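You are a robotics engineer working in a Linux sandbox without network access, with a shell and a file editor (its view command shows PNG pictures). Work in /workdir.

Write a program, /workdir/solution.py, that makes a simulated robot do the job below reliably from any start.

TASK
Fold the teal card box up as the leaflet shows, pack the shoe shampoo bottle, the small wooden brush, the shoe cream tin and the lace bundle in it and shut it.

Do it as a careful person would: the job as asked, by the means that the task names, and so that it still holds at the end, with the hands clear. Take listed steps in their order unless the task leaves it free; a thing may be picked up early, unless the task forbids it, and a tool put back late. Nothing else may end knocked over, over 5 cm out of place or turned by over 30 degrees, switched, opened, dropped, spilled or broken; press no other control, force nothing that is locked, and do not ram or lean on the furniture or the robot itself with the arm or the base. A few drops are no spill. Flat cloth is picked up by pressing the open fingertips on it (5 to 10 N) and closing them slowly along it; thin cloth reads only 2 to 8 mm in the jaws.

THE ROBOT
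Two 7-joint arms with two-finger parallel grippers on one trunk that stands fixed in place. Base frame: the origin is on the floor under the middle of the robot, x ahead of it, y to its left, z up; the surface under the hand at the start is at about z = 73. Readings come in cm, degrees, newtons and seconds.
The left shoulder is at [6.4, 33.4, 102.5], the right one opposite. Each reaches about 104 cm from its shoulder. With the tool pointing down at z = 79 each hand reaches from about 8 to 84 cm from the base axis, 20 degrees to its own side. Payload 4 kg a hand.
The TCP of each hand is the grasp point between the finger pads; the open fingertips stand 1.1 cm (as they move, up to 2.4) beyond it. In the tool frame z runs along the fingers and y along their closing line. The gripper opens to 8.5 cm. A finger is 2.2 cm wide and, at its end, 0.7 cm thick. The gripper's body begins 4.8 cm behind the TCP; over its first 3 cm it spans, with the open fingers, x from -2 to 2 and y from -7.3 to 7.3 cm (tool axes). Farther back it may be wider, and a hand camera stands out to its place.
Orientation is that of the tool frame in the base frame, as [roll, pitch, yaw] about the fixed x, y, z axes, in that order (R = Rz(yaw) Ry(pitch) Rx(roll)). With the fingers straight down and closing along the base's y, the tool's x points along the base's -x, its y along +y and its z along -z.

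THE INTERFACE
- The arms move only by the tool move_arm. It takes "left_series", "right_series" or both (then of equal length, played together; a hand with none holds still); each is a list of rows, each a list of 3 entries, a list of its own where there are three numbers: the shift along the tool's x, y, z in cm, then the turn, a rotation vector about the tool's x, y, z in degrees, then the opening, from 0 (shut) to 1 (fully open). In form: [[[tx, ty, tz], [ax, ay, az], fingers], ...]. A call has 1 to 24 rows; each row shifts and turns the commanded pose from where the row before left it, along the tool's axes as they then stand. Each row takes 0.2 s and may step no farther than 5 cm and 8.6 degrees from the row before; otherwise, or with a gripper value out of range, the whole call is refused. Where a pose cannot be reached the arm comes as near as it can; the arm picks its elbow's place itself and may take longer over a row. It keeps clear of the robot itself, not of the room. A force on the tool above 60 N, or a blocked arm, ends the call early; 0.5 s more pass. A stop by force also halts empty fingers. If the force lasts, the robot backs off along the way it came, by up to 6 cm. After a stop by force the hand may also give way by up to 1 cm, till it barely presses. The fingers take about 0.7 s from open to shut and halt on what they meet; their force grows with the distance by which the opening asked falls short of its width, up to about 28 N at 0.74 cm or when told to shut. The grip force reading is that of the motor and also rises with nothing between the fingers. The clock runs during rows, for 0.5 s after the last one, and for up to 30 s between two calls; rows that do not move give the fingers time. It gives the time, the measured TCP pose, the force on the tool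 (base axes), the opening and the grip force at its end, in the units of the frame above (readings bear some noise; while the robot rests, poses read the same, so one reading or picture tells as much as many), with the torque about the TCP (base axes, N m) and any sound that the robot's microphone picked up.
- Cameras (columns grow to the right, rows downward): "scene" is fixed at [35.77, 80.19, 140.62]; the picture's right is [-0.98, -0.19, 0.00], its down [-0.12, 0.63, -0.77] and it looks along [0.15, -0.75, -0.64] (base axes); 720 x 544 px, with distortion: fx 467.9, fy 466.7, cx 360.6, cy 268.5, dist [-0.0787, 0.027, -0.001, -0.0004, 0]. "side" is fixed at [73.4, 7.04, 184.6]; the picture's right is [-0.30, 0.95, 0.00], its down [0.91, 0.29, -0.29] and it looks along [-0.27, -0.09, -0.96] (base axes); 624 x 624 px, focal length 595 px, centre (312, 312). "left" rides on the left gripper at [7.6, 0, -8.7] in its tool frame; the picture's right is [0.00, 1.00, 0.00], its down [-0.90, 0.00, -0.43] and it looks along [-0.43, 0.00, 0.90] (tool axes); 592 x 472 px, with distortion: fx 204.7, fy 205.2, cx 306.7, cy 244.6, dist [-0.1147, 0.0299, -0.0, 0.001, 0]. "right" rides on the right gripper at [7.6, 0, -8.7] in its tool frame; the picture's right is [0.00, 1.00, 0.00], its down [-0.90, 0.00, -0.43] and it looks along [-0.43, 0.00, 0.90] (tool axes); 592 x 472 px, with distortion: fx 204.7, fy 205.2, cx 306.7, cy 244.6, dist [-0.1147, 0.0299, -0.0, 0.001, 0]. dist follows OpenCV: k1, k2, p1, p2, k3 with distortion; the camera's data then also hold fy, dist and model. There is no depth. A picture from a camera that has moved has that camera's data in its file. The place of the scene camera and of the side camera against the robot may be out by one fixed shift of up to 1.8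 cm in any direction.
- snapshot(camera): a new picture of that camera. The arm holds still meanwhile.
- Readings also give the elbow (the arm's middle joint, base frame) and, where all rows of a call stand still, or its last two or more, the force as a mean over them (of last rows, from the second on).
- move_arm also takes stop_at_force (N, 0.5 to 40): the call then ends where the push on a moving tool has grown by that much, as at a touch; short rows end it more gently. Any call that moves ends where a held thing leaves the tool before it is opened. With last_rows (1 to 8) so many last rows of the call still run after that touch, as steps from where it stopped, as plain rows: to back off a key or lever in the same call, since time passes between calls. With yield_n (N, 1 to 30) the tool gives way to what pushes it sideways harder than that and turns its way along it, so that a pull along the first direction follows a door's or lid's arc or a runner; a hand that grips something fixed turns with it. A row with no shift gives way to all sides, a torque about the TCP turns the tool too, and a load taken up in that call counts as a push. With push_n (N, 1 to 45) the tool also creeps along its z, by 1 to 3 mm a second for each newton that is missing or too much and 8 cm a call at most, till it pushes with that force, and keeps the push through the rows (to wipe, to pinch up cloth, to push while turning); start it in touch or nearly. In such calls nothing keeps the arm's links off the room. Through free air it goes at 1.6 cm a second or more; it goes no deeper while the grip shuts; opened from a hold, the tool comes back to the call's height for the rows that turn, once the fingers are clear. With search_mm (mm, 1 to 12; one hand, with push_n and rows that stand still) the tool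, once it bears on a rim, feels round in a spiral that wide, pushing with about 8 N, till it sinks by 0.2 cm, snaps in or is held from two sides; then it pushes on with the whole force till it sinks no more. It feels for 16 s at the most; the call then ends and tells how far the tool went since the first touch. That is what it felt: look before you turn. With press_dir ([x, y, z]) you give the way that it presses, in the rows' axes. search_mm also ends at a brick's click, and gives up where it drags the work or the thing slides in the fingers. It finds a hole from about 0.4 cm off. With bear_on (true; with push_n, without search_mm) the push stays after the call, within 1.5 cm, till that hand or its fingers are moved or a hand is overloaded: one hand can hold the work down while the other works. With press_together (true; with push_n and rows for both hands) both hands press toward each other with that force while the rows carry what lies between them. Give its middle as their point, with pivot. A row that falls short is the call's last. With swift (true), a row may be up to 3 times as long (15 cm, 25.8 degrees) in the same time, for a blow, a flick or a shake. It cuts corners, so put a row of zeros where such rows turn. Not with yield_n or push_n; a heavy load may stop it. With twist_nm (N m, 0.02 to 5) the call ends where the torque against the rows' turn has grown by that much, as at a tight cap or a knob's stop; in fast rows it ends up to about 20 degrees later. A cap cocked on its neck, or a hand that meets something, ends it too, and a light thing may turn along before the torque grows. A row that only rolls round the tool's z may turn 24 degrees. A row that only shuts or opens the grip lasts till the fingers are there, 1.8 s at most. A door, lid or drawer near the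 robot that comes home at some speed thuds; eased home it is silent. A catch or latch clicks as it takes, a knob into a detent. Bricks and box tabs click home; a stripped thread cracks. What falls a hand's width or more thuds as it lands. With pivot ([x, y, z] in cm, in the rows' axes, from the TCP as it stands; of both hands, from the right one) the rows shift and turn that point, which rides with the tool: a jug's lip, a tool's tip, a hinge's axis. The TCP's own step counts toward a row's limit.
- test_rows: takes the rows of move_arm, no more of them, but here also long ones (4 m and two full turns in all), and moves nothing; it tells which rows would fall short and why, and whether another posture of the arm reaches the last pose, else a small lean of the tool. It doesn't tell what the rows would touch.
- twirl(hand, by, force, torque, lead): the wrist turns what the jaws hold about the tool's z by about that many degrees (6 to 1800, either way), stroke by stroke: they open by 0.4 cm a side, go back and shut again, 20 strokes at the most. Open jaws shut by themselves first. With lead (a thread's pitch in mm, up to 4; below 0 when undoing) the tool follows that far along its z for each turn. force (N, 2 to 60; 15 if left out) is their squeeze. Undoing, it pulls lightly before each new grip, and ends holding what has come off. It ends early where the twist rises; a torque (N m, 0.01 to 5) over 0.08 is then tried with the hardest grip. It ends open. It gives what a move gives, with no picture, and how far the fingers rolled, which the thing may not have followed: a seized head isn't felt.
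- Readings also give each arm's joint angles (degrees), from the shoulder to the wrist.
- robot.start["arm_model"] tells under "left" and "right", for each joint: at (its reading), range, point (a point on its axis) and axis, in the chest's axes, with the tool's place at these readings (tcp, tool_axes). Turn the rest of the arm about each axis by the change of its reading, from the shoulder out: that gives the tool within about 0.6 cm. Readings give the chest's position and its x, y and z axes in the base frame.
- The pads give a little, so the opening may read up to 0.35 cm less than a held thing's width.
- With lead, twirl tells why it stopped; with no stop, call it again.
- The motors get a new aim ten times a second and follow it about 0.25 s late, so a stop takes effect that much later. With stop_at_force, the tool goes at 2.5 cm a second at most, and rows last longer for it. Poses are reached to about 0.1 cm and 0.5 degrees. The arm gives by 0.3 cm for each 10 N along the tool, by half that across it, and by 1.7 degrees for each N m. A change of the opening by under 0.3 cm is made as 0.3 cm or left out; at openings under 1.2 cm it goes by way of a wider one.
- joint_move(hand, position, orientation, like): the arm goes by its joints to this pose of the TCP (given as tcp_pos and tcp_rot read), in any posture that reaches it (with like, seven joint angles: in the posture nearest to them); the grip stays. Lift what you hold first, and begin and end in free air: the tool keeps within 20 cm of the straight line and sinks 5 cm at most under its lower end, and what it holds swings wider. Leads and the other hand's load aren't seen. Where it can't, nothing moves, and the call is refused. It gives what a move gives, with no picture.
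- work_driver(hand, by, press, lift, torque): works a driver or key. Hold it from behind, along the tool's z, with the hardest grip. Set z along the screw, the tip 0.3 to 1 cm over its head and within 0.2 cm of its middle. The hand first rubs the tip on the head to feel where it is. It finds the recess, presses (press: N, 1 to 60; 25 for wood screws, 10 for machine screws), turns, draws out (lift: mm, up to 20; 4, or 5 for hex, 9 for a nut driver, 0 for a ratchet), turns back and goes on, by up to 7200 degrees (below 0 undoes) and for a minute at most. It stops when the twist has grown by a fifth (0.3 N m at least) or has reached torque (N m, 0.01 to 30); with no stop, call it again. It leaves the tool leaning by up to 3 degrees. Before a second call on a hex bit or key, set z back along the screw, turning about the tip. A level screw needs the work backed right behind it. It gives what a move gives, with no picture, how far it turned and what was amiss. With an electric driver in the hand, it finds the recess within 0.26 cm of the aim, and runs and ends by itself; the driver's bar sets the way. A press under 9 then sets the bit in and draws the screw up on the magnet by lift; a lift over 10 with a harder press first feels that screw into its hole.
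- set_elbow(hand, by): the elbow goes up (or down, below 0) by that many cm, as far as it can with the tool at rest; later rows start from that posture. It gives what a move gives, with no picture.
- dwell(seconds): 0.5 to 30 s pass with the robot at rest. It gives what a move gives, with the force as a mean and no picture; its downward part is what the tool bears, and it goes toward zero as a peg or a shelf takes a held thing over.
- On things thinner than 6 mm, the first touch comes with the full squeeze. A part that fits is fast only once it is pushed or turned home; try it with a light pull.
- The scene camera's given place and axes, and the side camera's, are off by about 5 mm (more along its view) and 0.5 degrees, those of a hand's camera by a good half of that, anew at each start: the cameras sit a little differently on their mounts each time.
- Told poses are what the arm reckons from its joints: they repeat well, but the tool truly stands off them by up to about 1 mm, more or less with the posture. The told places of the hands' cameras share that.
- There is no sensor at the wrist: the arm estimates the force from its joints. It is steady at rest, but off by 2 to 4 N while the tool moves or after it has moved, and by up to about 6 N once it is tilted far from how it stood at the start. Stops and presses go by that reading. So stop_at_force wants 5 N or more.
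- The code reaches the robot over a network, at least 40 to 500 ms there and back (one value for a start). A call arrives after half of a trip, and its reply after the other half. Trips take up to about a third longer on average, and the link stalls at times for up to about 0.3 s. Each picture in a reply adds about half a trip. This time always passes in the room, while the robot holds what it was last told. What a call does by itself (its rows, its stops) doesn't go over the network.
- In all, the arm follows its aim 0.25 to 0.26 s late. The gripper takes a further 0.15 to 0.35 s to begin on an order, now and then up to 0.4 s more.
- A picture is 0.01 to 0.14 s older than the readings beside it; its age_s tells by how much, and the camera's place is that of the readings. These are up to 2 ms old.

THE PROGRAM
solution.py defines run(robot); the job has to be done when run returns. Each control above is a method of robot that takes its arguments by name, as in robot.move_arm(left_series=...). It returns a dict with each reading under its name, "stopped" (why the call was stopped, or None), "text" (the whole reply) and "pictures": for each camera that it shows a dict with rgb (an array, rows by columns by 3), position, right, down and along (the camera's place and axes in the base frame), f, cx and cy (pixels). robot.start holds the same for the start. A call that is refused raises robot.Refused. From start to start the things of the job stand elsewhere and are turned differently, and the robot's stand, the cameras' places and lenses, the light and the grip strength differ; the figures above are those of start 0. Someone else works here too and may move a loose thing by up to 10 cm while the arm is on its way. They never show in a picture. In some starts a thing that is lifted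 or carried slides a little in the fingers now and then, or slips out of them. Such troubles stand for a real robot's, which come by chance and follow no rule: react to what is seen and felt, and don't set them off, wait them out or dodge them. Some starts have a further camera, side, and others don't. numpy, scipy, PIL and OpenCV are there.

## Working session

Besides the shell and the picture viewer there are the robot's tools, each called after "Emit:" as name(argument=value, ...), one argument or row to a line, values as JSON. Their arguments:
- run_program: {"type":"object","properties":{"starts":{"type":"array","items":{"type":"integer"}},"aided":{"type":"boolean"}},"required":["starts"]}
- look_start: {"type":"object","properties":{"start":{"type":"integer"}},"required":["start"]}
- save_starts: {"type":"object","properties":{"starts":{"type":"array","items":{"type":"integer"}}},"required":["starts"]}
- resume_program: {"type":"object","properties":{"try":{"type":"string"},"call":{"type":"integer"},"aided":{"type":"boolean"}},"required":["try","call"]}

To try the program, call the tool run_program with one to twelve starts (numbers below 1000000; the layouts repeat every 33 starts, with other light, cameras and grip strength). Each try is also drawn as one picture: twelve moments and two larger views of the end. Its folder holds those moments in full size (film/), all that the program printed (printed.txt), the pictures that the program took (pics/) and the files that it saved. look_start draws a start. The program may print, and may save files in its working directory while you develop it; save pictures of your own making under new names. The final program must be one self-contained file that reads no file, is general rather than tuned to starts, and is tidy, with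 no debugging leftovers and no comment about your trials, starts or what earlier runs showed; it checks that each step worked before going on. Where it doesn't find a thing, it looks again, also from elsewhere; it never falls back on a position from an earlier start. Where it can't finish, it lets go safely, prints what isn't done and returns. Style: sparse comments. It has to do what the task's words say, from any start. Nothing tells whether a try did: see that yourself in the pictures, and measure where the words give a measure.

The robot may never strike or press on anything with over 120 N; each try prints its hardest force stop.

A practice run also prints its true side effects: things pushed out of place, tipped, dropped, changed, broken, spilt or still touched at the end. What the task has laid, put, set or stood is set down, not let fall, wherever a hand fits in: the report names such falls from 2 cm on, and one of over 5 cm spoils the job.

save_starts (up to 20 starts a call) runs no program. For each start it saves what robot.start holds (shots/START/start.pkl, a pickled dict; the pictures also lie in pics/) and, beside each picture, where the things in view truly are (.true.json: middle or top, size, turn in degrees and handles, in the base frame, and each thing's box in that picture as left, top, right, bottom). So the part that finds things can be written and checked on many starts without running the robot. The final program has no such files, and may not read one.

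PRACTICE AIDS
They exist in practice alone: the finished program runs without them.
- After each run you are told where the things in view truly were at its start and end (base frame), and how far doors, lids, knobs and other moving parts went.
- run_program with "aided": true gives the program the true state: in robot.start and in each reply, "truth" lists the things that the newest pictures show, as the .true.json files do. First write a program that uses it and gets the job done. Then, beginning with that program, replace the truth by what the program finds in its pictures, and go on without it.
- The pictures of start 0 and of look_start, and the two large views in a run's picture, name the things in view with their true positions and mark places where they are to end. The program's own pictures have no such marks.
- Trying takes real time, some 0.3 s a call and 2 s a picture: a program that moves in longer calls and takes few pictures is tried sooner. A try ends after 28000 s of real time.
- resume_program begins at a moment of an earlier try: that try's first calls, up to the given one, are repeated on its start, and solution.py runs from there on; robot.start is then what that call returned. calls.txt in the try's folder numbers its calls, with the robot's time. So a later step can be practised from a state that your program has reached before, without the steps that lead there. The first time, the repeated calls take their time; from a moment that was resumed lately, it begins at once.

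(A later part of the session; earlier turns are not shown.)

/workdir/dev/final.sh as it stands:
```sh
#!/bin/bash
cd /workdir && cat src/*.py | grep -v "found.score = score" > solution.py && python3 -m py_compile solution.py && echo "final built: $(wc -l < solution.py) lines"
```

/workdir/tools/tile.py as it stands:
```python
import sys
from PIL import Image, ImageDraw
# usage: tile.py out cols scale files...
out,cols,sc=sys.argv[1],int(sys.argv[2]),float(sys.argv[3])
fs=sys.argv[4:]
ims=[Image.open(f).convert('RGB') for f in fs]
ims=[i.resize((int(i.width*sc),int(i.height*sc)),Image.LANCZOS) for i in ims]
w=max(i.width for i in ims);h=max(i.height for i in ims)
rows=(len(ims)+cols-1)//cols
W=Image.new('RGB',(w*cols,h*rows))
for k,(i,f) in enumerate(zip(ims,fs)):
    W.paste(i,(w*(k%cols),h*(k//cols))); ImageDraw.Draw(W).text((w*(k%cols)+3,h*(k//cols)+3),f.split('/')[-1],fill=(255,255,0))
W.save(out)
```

Emit:
run_program(
  starts=[264,265,266,267,269,271],
)

```text
start 264: the program ran to its end; ended at 747 s after 379 calls; force stops 0; side effects: none; picture: runs/091_start264/film.png
truly, at the start (base frame, cm): teal card box middle [47.5, 11.0, 73.1], turned -22.0 degrees; shoe shampoo bottle middle [39.4, -45.2, 74.4], turned 124.0 degrees; teal card box inside top [47.6, 11.2, 73.3], turned -22.0 degrees; small wooden brush middle [44.9, -41.6, 74.5], turned 119.0 degrees; shoe cream tin middle [50.8, -37.8, 74.4], turned 122.0 degrees; lace bundle middle [56.6, -34.1, 74.3], turned 126.0 degrees; teal card box wall top middle [41.8, -3.2, 73.1], turned to -0.0 degrees (shut 90.0, open 0.0); teal card box front wall middle [43.0, -0.2, 73.1], turned to -0.0 degrees (shut 90.0, open 0.0); teal card box inner wall middle [40.6, -6.1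, 73.1], turned to 0.0 degrees (shut 90.0, open 0.0); cream goods tray middle [47.8, -39.8, 73.6], turned 122.0 degrees; teal card box left front ear middle [31.0, 5.1, 73.1], turned to -0.0 degrees (shut 90.0, open 0.0); teal card box left side middle [35.5, 16.0, 73.1], turned to 0.0 degrees (shut 90.0, open 0.0); teal card box right front ear middle [55.2, -4.8, 73.1], turned to -0.0 degrees (shut 90.0, open 0.0); teal card box right side middle [59.6, 6.1, 73.1], turned to 0.0 degrees (shut 90.0, open 0.0); teal card box back wall middle [52.1, 22.2, 73.1], turned to -0.0 degrees (shut 90.0, open 0.0); teal card box left back ear middle [39.9, 26.8, 73.1], turned to 0.0 degrees (shut 90.0, open 0.0)
truly, at the end (base frame, cm): teal card box middle [49.0, 2.9, 73.1], turned 1.0 degrees; shoe shampoo bottle middle [43.7, 1.3, 74.3], turned -89.0 degrees; teal card box inside top [49.0, 3.1, 73.3], turned 1.0 degrees; small wooden brush middle [54.9, 1.1, 74.4], turned -89.0 degrees; lace bundle middle [49.3, 0.1, 74.2], turned -89.0 degrees; teal card box wall top middle [49.1, -5.9, 79.0], turned to 83.5 degrees (shut 90.0, open 0.0); teal card box left front ear middle [41.8, -6.0, 76.1], turned to 89.6 degrees (shut 90.0, open 0.0); teal card box front wall middle [49.1, -6.3, 76.1], turned to 89.6 degrees (shut 90.0, open 0.0); teal card box inner wall middle [49.1, -5.6, 76.2], turned to 95.8 degrees (shut 90.0, open 0.0); teal card box lid flap middle [49.1, -5.1, 76.3], turned to 87.2 degrees (shut 90.0, open 0.0); teal card box left lid wing middle [39.5, 3.2, 76.6], turned to 95.0 degrees (shut 90.0, open 0.0); teal card box left side middle [38.8, 2.8, 76.1], turned to 89.4 degrees (shut 90.0, open 0.0); teal card box lid middle [49.0, 3.6, 78.9], turned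 to 92.6 degrees (shut 90.0, open 0.0); teal card box right front ear middle [56.3, -5.8, 76.1], turned to 89.6 degrees (shut 90.0, open 0.0); cream goods tray middle [47.8, -39.8, 73.6], turned 122.0 degrees; teal card box right lid wing middle [58.5, 3.4, 76.6], turned to 95.5 degrees (shut 90.0, open 0.0)
truly, parts that move: teal card box wall top turns from 90 (shut) to 0 (open) degrees: -0 at the start, -0.3 to 85.6 on the way, 83.5 at the end; teal card box front wall turns from 90 (shut) to 0 (open) degrees: -0 at the start, -0.6 to 90.4 on the way, 89.6 at the end; teal card box inner wall turns from 90 (shut) to 0 (open) degrees: 0 at the start, 0 to 131 on the way, 95.8 at the end; teal card box left front ear turns from 90 (shut) to 0 (open) degrees: -0 at the start, -45.6 to 151.6 on the way, 89.6 at the end; teal card box left side turns from 90 (shut) to 0 (open) degrees: 0 at the start, 0 to 151.1 on the way, 89.4 at the end; teal card box right front ear turns from 90 (shut) to 0 (open) degrees: -0 at the start, -49.9 to 150 on the way, 89.6 at the end; teal card box right side turns from 90 (shut) to 0 (open) degrees: 0 at the start, 0 to 152.2 on the way, 89.4 at the end; teal card box back wall turns from 90 (shut) to 0 (open) degrees: -0 at the start, -2.4 to 90.4 on the way, 87.4 at the end

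start 265: the program ran to its end; ended at 734 s after 405 calls; force stops 0; side effects: none; picture: runs/091_start265/film.png
truly, at the start (base frame, cm): teal card box middle [63.1, 17.9, 73.1], turned 28.0 degrees; shoe shampoo bottle middle [57.8, -14.7, 74.4], turned 73.0 degrees; teal card box inside top [63.0, 18.0, 73.3], turned 28.0 degrees; small wooden brush middle [64.1, -16.7, 74.5], turned 68.0 degrees; shoe cream tin middle [70.7, -19.0, 74.4], turned 71.0 degrees; lace bundle middle [77.3, -21.2, 74.3], turned 75.0 degrees; teal card box left side middle [51.6, 11.7, 73.1], turned to 0.0 degrees (shut 90.0, open 0.0); teal card box left back ear middle [46.0, 22.1, 73.1], turned to 0.0 degrees (shut 90.0, open 0.0); teal card box left front ear middle [57.1, 1.3, 73.1], turned to -0.0 degrees (shut 90.0, open 0.0); teal card box back wall middle [57.4, 28.5, 73.1], turned to -0.0 degrees (shut 90.0, open 0.0); teal card box front wall middle [68.8, 7.2, 73.1], turned to -0.0 degrees (shut 90.0, open 0.0); teal card box wall top middle [70.3, 4.4, 73.1], turned to 0.0 degrees (shut 90.0, open 0.0); cream goods tray middle [67.3, -17.8, 73.6], turned 71.0 degrees; teal card box inner wall middle [71.8, 1.6, 73.1], turned to 0.0 degrees (shut 90.0, open 0.0); teal card box left lid wing middle [41.2, 33.4, 73.1], turned to 0.0 degrees (shut 90.0, open 0.0); teal card box right side middle [74.6, 24.0, 73.1], turned to -0.0 degrees (shut 90.0, open 0.0)
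truly, at the end (base frame, cm): teal card box middle [54.2, 6.1, 73.1], turned 1.0 degrees; shoe shampoo bottle middle [48.5, 6.6, 74.3], turned 91.0 degrees; teal card box inside top [54.2, 6.3, 73.3], turned 1.0 degrees; small wooden brush middle [59.9, 4.5, 74.4], turned 90.0 degrees; shoe cream tin middle [54.1, 11.4, 74.3], turned 149.0 degrees; lace bundle middle [54.4, 3.4, 74.2], turned 91.0 degrees; teal card box wall top middle [54.3, -2.7, 79.0], turned to 86.9 degrees (shut 90.0, open 0.0); teal card box left front ear middle [47.1, -2.8, 76.1], turned to 89.6 degrees (shut 90.0, open 0.0); teal card box front wall middle [54.3, -3.1, 76.1], turned to 89.5 degrees (shut 90.0, open 0.0); teal card box inner wall middle [54.3, -2.3, 76.1], turned to 92.4 degrees (shut 90.0, open 0.0); teal card box lid flap middle [54.3, -1.9, 76.3], turned to 87.0 degrees (shut 90.0, open 0.0); teal card box right front ear middle [61.5, -2.6, 76.1], turned to 89.6 degrees (shut 90.0, open 0.0); cream goods tray middle [67.3, -17.8, 73.6], turned 71.0 degrees; teal card box lid middle [54.2, 6.8, 78.8], turned to 92.8 degrees (shut 90.0, open 0.0); teal card box left lid wing middle [44.6, 6.4, 76.6], turned to 93.7 degrees (shut 90.0, open 0.0); teal card box left side middle [44.0, 6.0, 76.1], turned to 89.4 degrees (shut 90.0, open 0.0)
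truly, parts that move: teal card box left side turns from 90 (shut) to 0 (open) degrees: 0 at the start, -0.9 to 150.3 on the way, 89.4 at the end; teal card box left back ear turns from 90 (shut) to 0 (open) degrees: 0 at the start, -42.2 to 149.7 on the way, 89.5 at the end; teal card box left front ear turns from 90 (shut) to 0 (open) degrees: -0 at the start, -42.3 to 151.1 on the way, 89.6 at the end; teal card box back wall turns from 90 (shut) to 0 (open) degrees: -0 at the start, -1.6 to 90.4 on the way, 87.3 at the end; teal card box front wall turns from 90 (shut) to 0 (open) degrees: -0 at the start, -0.8 to 90.4 on the way, 89.5 at the end; teal card box wall top turns from 90 (shut) to 0 (open) degrees: 0 at the start, -0.5 to 89.7 on the way, 86.9 at the end; teal card box inner wall turns from 90 (shut) to 0 (open) degrees: 0 at the start, 0 to 128.9 on the way, 92.4 at the end; teal card box left lid wing turns from 90 (shut) to 0 (open) degrees: 0 at the start, -2.7 to 159.9 on the way, 93.7 at the end

start 266: the program ran to its end; ended at 870 s after 412 calls; force stops 0; side effects: none; picture: runs/091_start266/film.png
truly, at the start (base frame, cm): teal card box middle [66.9, 28.5, 73.1], turned 143.0 degrees; shoe shampoo bottle middle [75.7, -16.0, 74.4], turned -57.0 degrees; teal card box inside top [66.8, 28.4, 73.3], turned 143.0 degrees; small wooden brush middle [70.0, -19.5, 74.5], turned -62.0 degrees; shoe cream tin middle [64.0, -23.0, 74.4], turned -59.0 degrees; lace bundle middle [58.1, -26.6, 74.3], turned -55.0 degrees; cream goods tray middle [67.1, -21.2, 73.6], turned -59.0 degrees; teal card box lid flap middle [46.2, 0.7, 73.1], turned to 0.0 degrees (shut 90.0, open 0.0); teal card box right back ear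 middle [49.5, 26.9, 73.1], turned to 0.0 degrees (shut 90.0, open 0.0); teal card box left lid wing middle [62.2, 2.2, 73.1], turned to 0.0 degrees (shut 90.0, open 0.0); teal card box right lid wing middle [43.0, 16.5, 73.1], turned to 0.0 degrees (shut 90.0, open 0.0); teal card box right side middle [56.5, 36.4, 73.1], turned to 0.0 degrees (shut 90.0, open 0.0); teal card box back wall middle [59.7, 18.9, 73.1], turned to -0.0 degrees (shut 90.0, open 0.0); teal card box lid middle [52.8, 9.6, 73.1], turned to 0.0 degrees (shut 90.0, open 0.0); teal card box right front ear middle [63.5, 45.8, 73.1], turned to -0.0 degrees (shut 90.0, open 0.0); teal card box left back ear middle [70.4, 11.3, 73.1], turned to 0.0 degrees (shut 90.0, open 0.0)
truly, at the end (base frame, cm): teal card box middle [54.2, 3.1, 73.1], turned 1.0 degrees; shoe shampoo bottle middle [48.7, 3.3, 74.3], turned 91.0 degrees; teal card box inside top [54.2, 3.2, 73.3], turned 1.0 degrees; small wooden brush middle [59.9, 1.3, 74.4], turned 92.0 degrees; shoe cream tin middle [53.9, 8.2, 74.3], turned 22.0 degrees; lace bundle middle [54.3, 0.1, 74.2], turned 91.0 degrees; teal card box wall top middle [54.4, -5.8, 79.0], turned to 79.6 degrees (shut 90.0, open 0.0); teal card box left front ear middle [47.2, -5.9, 76.1], turned to 89.6 degrees (shut 90.0, open 0.0); teal card box front wall middle [54.4, -6.1, 76.1], turned to 89.6 degrees (shut 90.0, open 0.0); teal card box inner wall middle [54.4, -5.4, 76.2], turned to 99.6 degrees (shut 90.0, open 0.0); teal card box lid flap middle [54.4, -5.0, 76.2], turned to 86.9 degrees (shut 90.0, open 0.0); teal card box right front ear middle [61.7, -5.6, 76.1], turned to 89.6 degrees (shut 90.0, open 0.0); teal card box lid middle [54.2, 3.8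, 78.8], turned to 93.0 degrees (shut 90.0, open 0.0); teal card box left lid wing middle [44.7, 3.2, 76.5], turned to 94.2 degrees (shut 90.0, open 0.0); teal card box left side middle [44.0, 2.8, 76.1], turned to 89.4 degrees (shut 90.0, open 0.0); cream goods tray middle [67.1, -21.2, 73.6], turned -59.0 degrees
truly, parts that move: teal card box lid flap turns from 90 (shut) to 0 (open) degrees: 0 at the start, 0 to 103.9 on the way, 86.9 at the end; teal card box right back ear turns from 90 (shut) to 0 (open) degrees: 0 at the start, -45.7 to 150.6 on the way, 89.5 at the end; teal card box left lid wing turns from 90 (shut) to 0 (open) degrees: 0 at the start, -2.8 to 159.5 on the way, 94.2 at the end; teal card box right lid wing turns from 90 (shut) to 0 (open) degrees: 0 at the start, 0 to 159.3 on the way, 94.1 at the end; teal card box right side turns from 90 (shut) to 0 (open) degrees: 0 at the start, -1.5 to 151.1 on the way, 89.4 at the end; teal card box back wall turns from 90 (shut) to 0 (open) degrees: -0 at the start, -3 to 90.4 on the way, 87.9 at the end; teal card box lid turns from 90 (shut) to 0 (open) degrees: 0 at the start, -0.8 to 93 on the way, 93 at the end; teal card box right front ear turns from 90 (shut) to 0 (open) degrees: -0 at the start, -45.7 to 149.6 on the way, 89.6 at the end

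start 267: the program ran to its end; ended at 764 s after 378 calls; force stops 0; side effects: none; picture: runs/091_start267/film.png
truly, at the start (base frame, cm): teal card box middle [51.7, 17.7, 73.1], turned -28.0 degrees; shoe shampoo bottle middle [68.6, -30.9, 74.4], turned -90.0 degrees; teal card box inside top [51.8, 17.8, 73.3], turned -28.0 degrees; small wooden brush middle [62.0, -30.7, 74.5], turned -95.0 degrees; shoe cream tin middle [55.0, -30.4, 74.4], turned -92.0 degrees; lace bundle middle [48.1, -30.2, 74.3], turned -88.0 degrees; cream goods tray middle [58.6, -30.6, 73.6], turned -92.0 degrees; teal card box front wall middle [46.1, 7.0, 73.1], turned to -0.0 degrees (shut 90.0, open 0.0); teal card box right side middle [63.2, 11.6, 73.1], turned to 0.0 degrees (shut 90.0, open 0.0); teal card box wall top middle [44.6, 4.1, 73.1], turned to -0.0 degrees (shut 90.0, open 0.0); teal card box back wall middle [57.3, 28.4, 73.1], turned to -0.0 degrees (shut 90.0, open 0.0); teal card box left side middle [40.1, 23.8, 73.1], turned to 0.0 degrees (shut 90.0, open 0.0); teal card box right front ear middle [57.8, 1.2, 73.1], turned to -0.0 degrees (shut 90.0, open 0.0); teal card box inner wall middle [43.1, 1.3, 73.1], turned to 0.0 degrees (shut 90.0, open 0.0); teal card box left front ear middle [34.7, 13.3, 73.1], turned to -0.0 degrees (shut 90.0, open 0.0); teal card box right back ear middle [68.7, 22.0, 73.1], turned to 0.0 degrees (shut 90.0, open 0.0)
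truly, at the end (base frame, cm): teal card box middle [48.7, 3.0, 73.1], turned -1.0 degrees; shoe shampoo bottle middle [43.2, 1.3, 74.3], turned -91.0 degrees; teal card box inside top [48.7, 3.2, 73.3], turned -1.0 degrees; small wooden brush middle [54.6, 1.2, 74.4], turned -91.0 degrees; shoe cream tin middle [48.8, 8.3, 74.3], turned -7.0 degrees; lace bundle middle [49.1, 0.3, 74.2], turned -90.0 degrees; teal card box wall top middle [48.6, -5.8, 79.0], turned to 79.8 degrees (shut 90.0, open 0.0); teal card box left front ear middle [41.3, -5.8, 76.1], turned to 89.6 degrees (shut 90.0, open 0.0); teal card box front wall middle [48.6, -6.2, 76.1], turned to 89.6 degrees (shut 90.0, open 0.0); teal card box inner wall middle [48.6, -5.5, 76.2], turned to 99.4 degrees (shut 90.0, open 0.0); teal card box lid flap middle [48.6, -5.0, 76.3], turned to 87.6 degrees (shut 90.0, open 0.0); teal card box right front ear middle [55.8, -5.9, 76.1], turned to 89.6 degrees (shut 90.0, open 0.0); teal card box lid middle [48.7, 3.7, 78.8], turned to 92.4 degrees (shut 90.0, open 0.0); teal card box left lid wing middle [39.2, 3.4, 76.6], turned to 95.5 degrees (shut 90.0, open 0.0); teal card box left side middle [38.5, 3.1, 76.1], turned to 89.4 degrees (shut 90.0, open 0.0); cream goods tray middle [58.6, -30.6, 73.6], turned -92.0 degrees
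truly, parts that move: teal card box front wall turns from 90 (shut) to 0 (open) degrees: -0 at the start, -1.6 to 90.4 on the way, 89.6 at the end; teal card box right side turns from 90 (shut) to 0 (open) degrees: 0 at the start, 0 to 149.9 on the way, 89.4 at the end; teal card box wall top turns from 90 (shut) to 0 (open) degrees: -0 at the start, -0.2 to 82.1 on the way, 79.8 at the end; teal card box back wall turns from 90 (shut) to 0 (open) degrees: -0 at the start, -1.9 to 90.4 on the way, 88.3 at the end; teal card box left side turns from 90 (shut) to 0 (open) degrees: 0 at the start, 0 to 151.3 on the way, 89.4 at the end; teal card box right front ear turns from 90 (shut) to 0 (open) degrees: -0 at the start, -42 to 151.1 on the way, 89.6 at the end; teal card box inner wall turns from 90 (shut) to 0 (open) degrees: 0 at the start, 0 to 133.2 on the way, 99.4 at the end; teal card box left front ear turns from 90 (shut) to 0 (open) degrees: -0 at the start, -46.7 to 150.7 on the way, 89.6 at the end

start 269: the program ran to its end; ended at 712 s after 378 calls; force stops 0; side effects: none; picture: runs/091_start269/film.png
truly, at the start (base frame, cm): teal card box middle [49.9, 19.0, 73.1], turned -166.0 degrees; shoe shampoo bottle middle [40.1, -25.4, 74.4], turned 70.0 degrees; teal card box inside top [49.9, 18.9, 73.3], turned -166.0 degrees; small wooden brush middle [46.2, -27.8, 74.5], turned 65.0 degrees; shoe cream tin middle [52.7, -30.5, 74.4], turned 68.0 degrees; lace bundle middle [59.1, -33.1, 74.3], turned 72.0 degrees; teal card box right back ear middle [40.0, 4.5, 73.1], turned to 0.0 degrees (shut 90.0, open 0.0); teal card box right lid wing middle [43.9, -7.1, 73.1], turned to 0.0 degrees (shut 90.0, open 0.0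); teal card box right side middle [37.2, 16.0, 73.1], turned to 0.0 degrees (shut 90.0, open 0.0); cream goods tray middle [49.4, -29.1, 73.6], turned 68.0 degrees; teal card box back wall middle [52.7, 7.3, 73.1], turned to -0.0 degrees (shut 90.0, open 0.0); teal card box lid middle [55.4, -3.9, 73.1], turned to 0.0 degrees (shut 90.0, open 0.0); teal card box right front ear middle [34.5, 27.4, 73.1], turned to -0.0 degrees (shut 90.0, open 0.0); teal card box lid flap middle [58.1, -14.7, 73.1], turned to 0.0 degrees (shut 90.0, open 0.0); teal card box left back ear middle [65.3, 10.7, 73.1], turned to 0.0 degrees (shut 90.0, open 0.0); teal card box left lid wing middle [67.2, -1.5, 73.1], turned to 0.0 degrees (shut 90.0, open 0.0)
truly, at the end (base frame, cm): teal card box middle [48.7, 2.9, 73.1], turned 1.0 degrees; shoe shampoo bottle middle [43.3, 3.1, 74.3], turned 91.0 degrees; teal card box inside top [48.7, 3.0, 73.3], turned 1.0 degrees; small wooden brush middle [54.5, 1.4, 74.4], turned 92.0 degrees; shoe cream tin middle [48.8, 8.2, 74.3], turned 155.0 degrees; lace bundle middle [49.1, 0.1, 74.2], turned 91.0 degrees; teal card box wall top middle [49.0, -6.0, 79.0], turned to 79.5 degrees (shut 90.0, open 0.0); teal card box left front ear middle [41.7, -6.2, 76.1], turned to 89.6 degrees (shut 90.0, open 0.0); teal card box front wall middle [49.0, -6.3, 76.1], turned to 89.6 degrees (shut 90.0, open 0.0); teal card box inner wall middle [48.9, -5.6, 76.2], turned to 99.7 degrees (shut 90.0, open 0.0); teal card box lid flap middle [48.9, -5.2, 76.3], turned to 87.3 degrees (shut 90.0, open 0.0); cream goods tray middle [49.4, -29.1, 73.6], turned 68.0 degrees; teal card box left lid wing middle [39.2, 3.0, 76.6], turned to 94.2 degrees (shut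 90.0, open 0.0); teal card box left side middle [38.6, 2.6, 76.1], turned to 89.4 degrees (shut 90.0, open 0.0); teal card box lid middle [48.7, 3.5, 78.8], turned to 92.6 degrees (shut 90.0, open 0.0); teal card box right front ear middle [56.2, -5.8, 76.1], turned to 89.6 degrees (shut 90.0, open 0.0)
truly, parts that move: teal card box right back ear turns from 90 (shut) to 0 (open) degrees: 0 at the start, -46.4 to 151 on the way, 89.5 at the end; teal card box right lid wing turns from 90 (shut) to 0 (open) degrees: 0 at the start, 0 to 159.8 on the way, 93.9 at the end; teal card box right side turns from 90 (shut) to 0 (open) degrees: 0 at the start, 0 to 151.3 on the way, 89.4 at the end; teal card box back wall turns from 90 (shut) to 0 (open) degrees: -0 at the start, -3 to 90.4 on the way, 88 at the end; teal card box lid turns from 90 (shut) to 0 (open) degrees: 0 at the start, -0.7 to 92.6 on the way, 92.6 at the end; teal card box right front ear turns from 90 (shut) to 0 (open) degrees: -0 at the start, -46.5 to 149.7 on the way, 89.6 at the end; teal card box lid flap turns from 90 (shut) to 0 (open) degrees: 0 at the start, 0 to 103.1 on the way, 87.3 at the end; teal card box left back ear turns from 90 (shut) to 0 (open) degrees: 0 at the start, -39.5 to 149.9 on the way, 89.5 at the end

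start 271: the program ran to its end; ended at 743 s after 406 calls; force stops 0; side effects: none; picture: runs/091_start271/film.png
truly, at the start (base frame, cm): teal card box middle [60.6, 23.8, 73.1], turned -24.0 degrees; shoe shampoo bottle middle [56.2, -26.4, 74.4], turned 35.0 degrees; teal card box inside top [60.7, 23.9, 73.3], turned -24.0 degrees; small wooden brush middle [59.9, -31.9, 74.5], turned 30.0 degrees; shoe cream tin middle [63.6, -37.8, 74.4], turned 33.0 degrees; lace bundle middle [67.4, -43.6, 74.3], turned 37.0 degrees; teal card box wall top middle [54.3, 9.8, 73.1], turned to -0.0 degrees (shut 90.0, open 0.0); teal card box inner wall middle [53.0, 6.9, 73.1], turned to 0.0 degrees (shut 90.0, open 0.0); teal card box front wall middle [55.6, 12.8, 73.1], turned to -0.0 degrees (shut 90.0, open 0.0); teal card box left front ear middle [43.9, 18.5, 73.1], turned to -0.0 degrees (shut 90.0, open 0.0); teal card box right front ear middle [67.6, 7.6, 73.1], turned to -0.0 degrees (shut 90.0, open 0.0); cream goods tray middle [61.7, -34.8, 73.6], turned 33.0 degrees; teal card box left side middle [48.8, 29.2, 73.1], turned to 0.0 degrees (shut 90.0, open 0.0); teal card box right side middle [72.5, 18.3, 73.1], turned to 0.0 degrees (shut 90.0, open 0.0); teal card box back wall middle [65.7, 34.7, 73.1], turned to -0.0 degrees (shut 90.0, open 0.0); teal card box left back ear middle [53.7, 39.9, 73.1], turned to 0.0 degrees (shut 90.0, open 0.0)
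truly, at the end (base frame, cm): teal card box middle [50.5, 3.4, 73.1], turned 0.0 degrees; shoe shampoo bottle middle [45.2, 3.9, 74.3], turned 90.0 degrees; teal card box inside top [50.5, 3.6, 73.3], turned 0.0 degrees; small wooden brush middle [56.2, 1.8, 74.4], turned 90.0 degrees; shoe cream tin middle [50.6, 8.6, 74.3], turned 128.0 degrees; lace bundle middle [50.7, 0.8, 74.2], turned 90.0 degrees; teal card box wall top middle [50.6, -5.4, 79.0], turned to 84.8 degrees (shut 90.0, open 0.0); teal card box left front ear middle [43.3, -5.4, 76.1], turned to 89.6 degrees (shut 90.0, open 0.0); teal card box front wall middle [50.6, -5.8, 76.1], turned to 89.5 degrees (shut 90.0, open 0.0); teal card box inner wall middle [50.6, -5.0, 76.2], turned to 94.5 degrees (shut 90.0, open 0.0); teal card box lid flap middle [50.6, -4.6, 76.1], turned to 86.6 degrees (shut 90.0, open 0.0); teal card box right front ear middle [57.8, -5.4, 76.1], turned to 89.6 degrees (shut 90.0, open 0.0); teal card box lid middle [50.5, 4.1, 78.8], turned to 93.3 degrees (shut 90.0, open 0.0); teal card box left lid wing middle [41.0, 3.8, 76.5], turned to 93.2 degrees (shut 90.0, open 0.0); teal card box left side middle [40.4, 3.4, 76.1], turned to 89.5 degrees (shut 90.0, open 0.0); cream goods tray middle [61.7, -34.8, 73.6], turned 33.0 degrees
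truly, parts that move: teal card box wall top turns from 90 (shut) to 0 (open) degrees: -0 at the start, -0.2 to 86.6 on the way, 84.8 at the end; teal card box inner wall turns from 90 (shut) to 0 (open) degrees: 0 at the start, 0 to 122.5 on the way, 94.5 at the end; teal card box front wall turns from 90 (shut) to 0 (open) degrees: -0 at the start, -0.8 to 90.4 on the way, 89.5 at the end; teal card box left front ear turns from 90 (shut) to 0 (open) degrees: -0 at the start, -47 to 150.2 on the way, 89.6 at the end; teal card box right front ear turns from 90 (shut) to 0 (open) degrees: -0 at the start, -32.4 to 150.9 on the way, 89.6 at the end; teal card box left side turns from 90 (shut) to 0 (open) degrees: 0 at the start, -1.1 to 151.5 on the way, 89.5 at the end; teal card box right side turns from 90 (shut) to 0 (open) degrees: 0 at the start, 0 to 148.3 on the way, 89.5 at the end; teal card box back wall turns from 90 (shut) to 0 (open) degrees: -0 at the start, -1.6 to 90.4 on the way, 87.3 at the end
raise the lid: the card slipped off the finger
```

```bash
cd /workdir; ls runs | tail -8; for d in runs/091_*; do echo "== $d"; cat $d/printed.txt | tail -8; done; dev/final.sh; md5sum solution.py
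```

```text
089_start73
090_start73
091_start264
091_start265
091_start266
091_start267
091_start269
091_start271
== runs/091_start264
== runs/091_start265
== runs/091_start266
== runs/091_start267
== runs/091_start269
== runs/091_start271
raise the lid: the card slipped off the finger
final built: 1573 lines
bc7bb8aaf0c2bf8486020e5007c85271  solution.py
```

View /workdir/runs/091_start264/film.png

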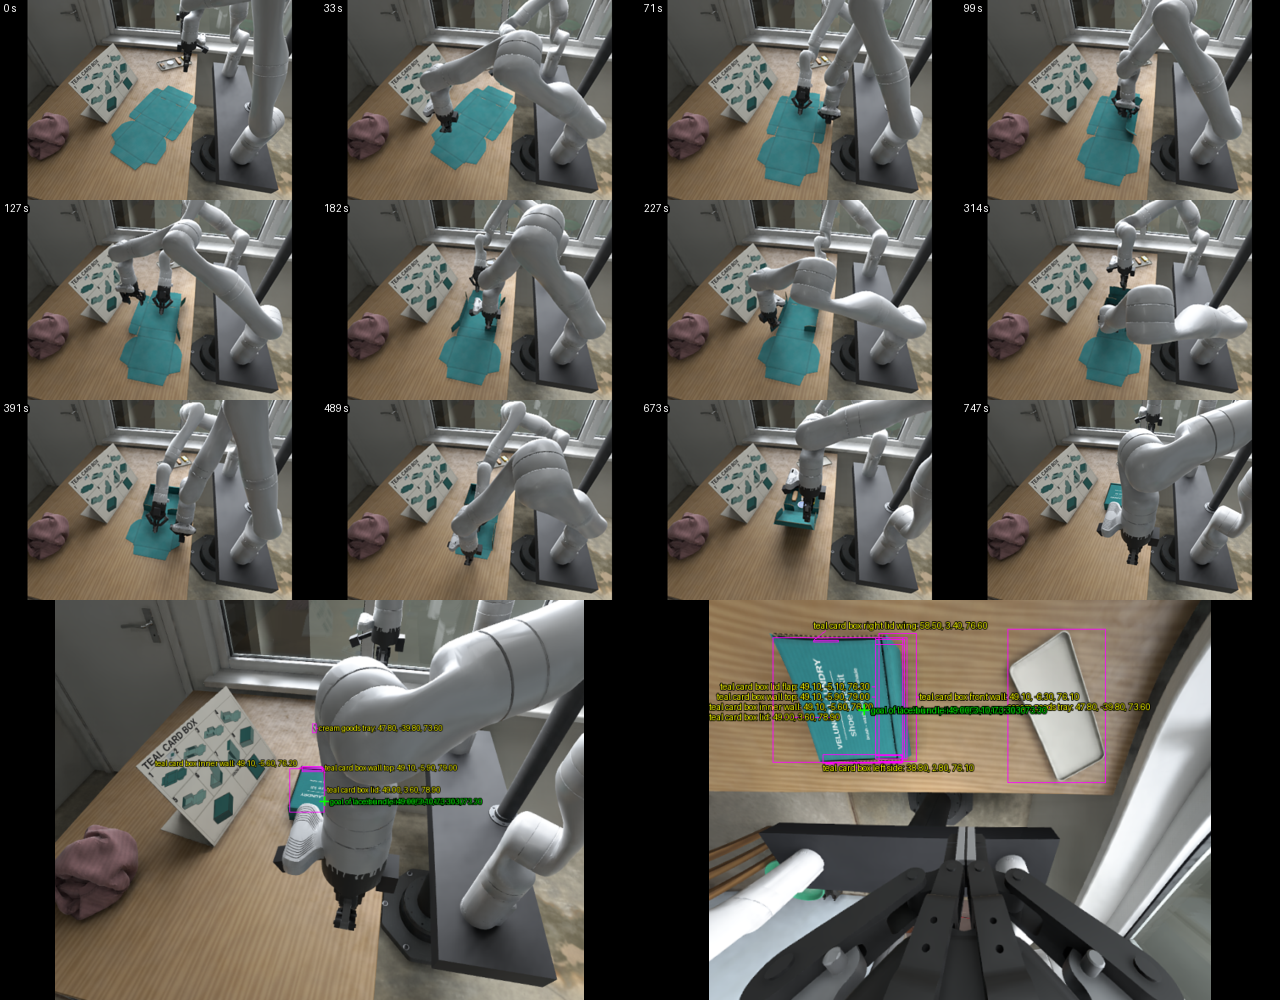

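```bash
cd /workdir; ls runs/091_start264/pics | tail -24; ls runs/091_start264/film; cat dev/tile.py 2>/dev/null || cat tile.py
```

```text
360_right.json
360_right.png
363_right.json
363_right.png
369_left.json
369_left.png
375_right.json
375_right.png
379_right.json
379_right.png
385_left.json
385_left.png
391_right.json
391_right.png
393_right.json
393_right.png
398_left.json
398_left.png
399_right.json
399_right.png
426_left.json
426_left.png
427_right.json
427_right.png
00_0s.png
01_33s.png
02_71s.png
03_99s.png
04_127s.png
05_182s.png
06_227s.png
07_314s.png
08_391s.png
09_489s.png
10_673s.png
11_747s.pngcat: tile.py: No such file or directory
```

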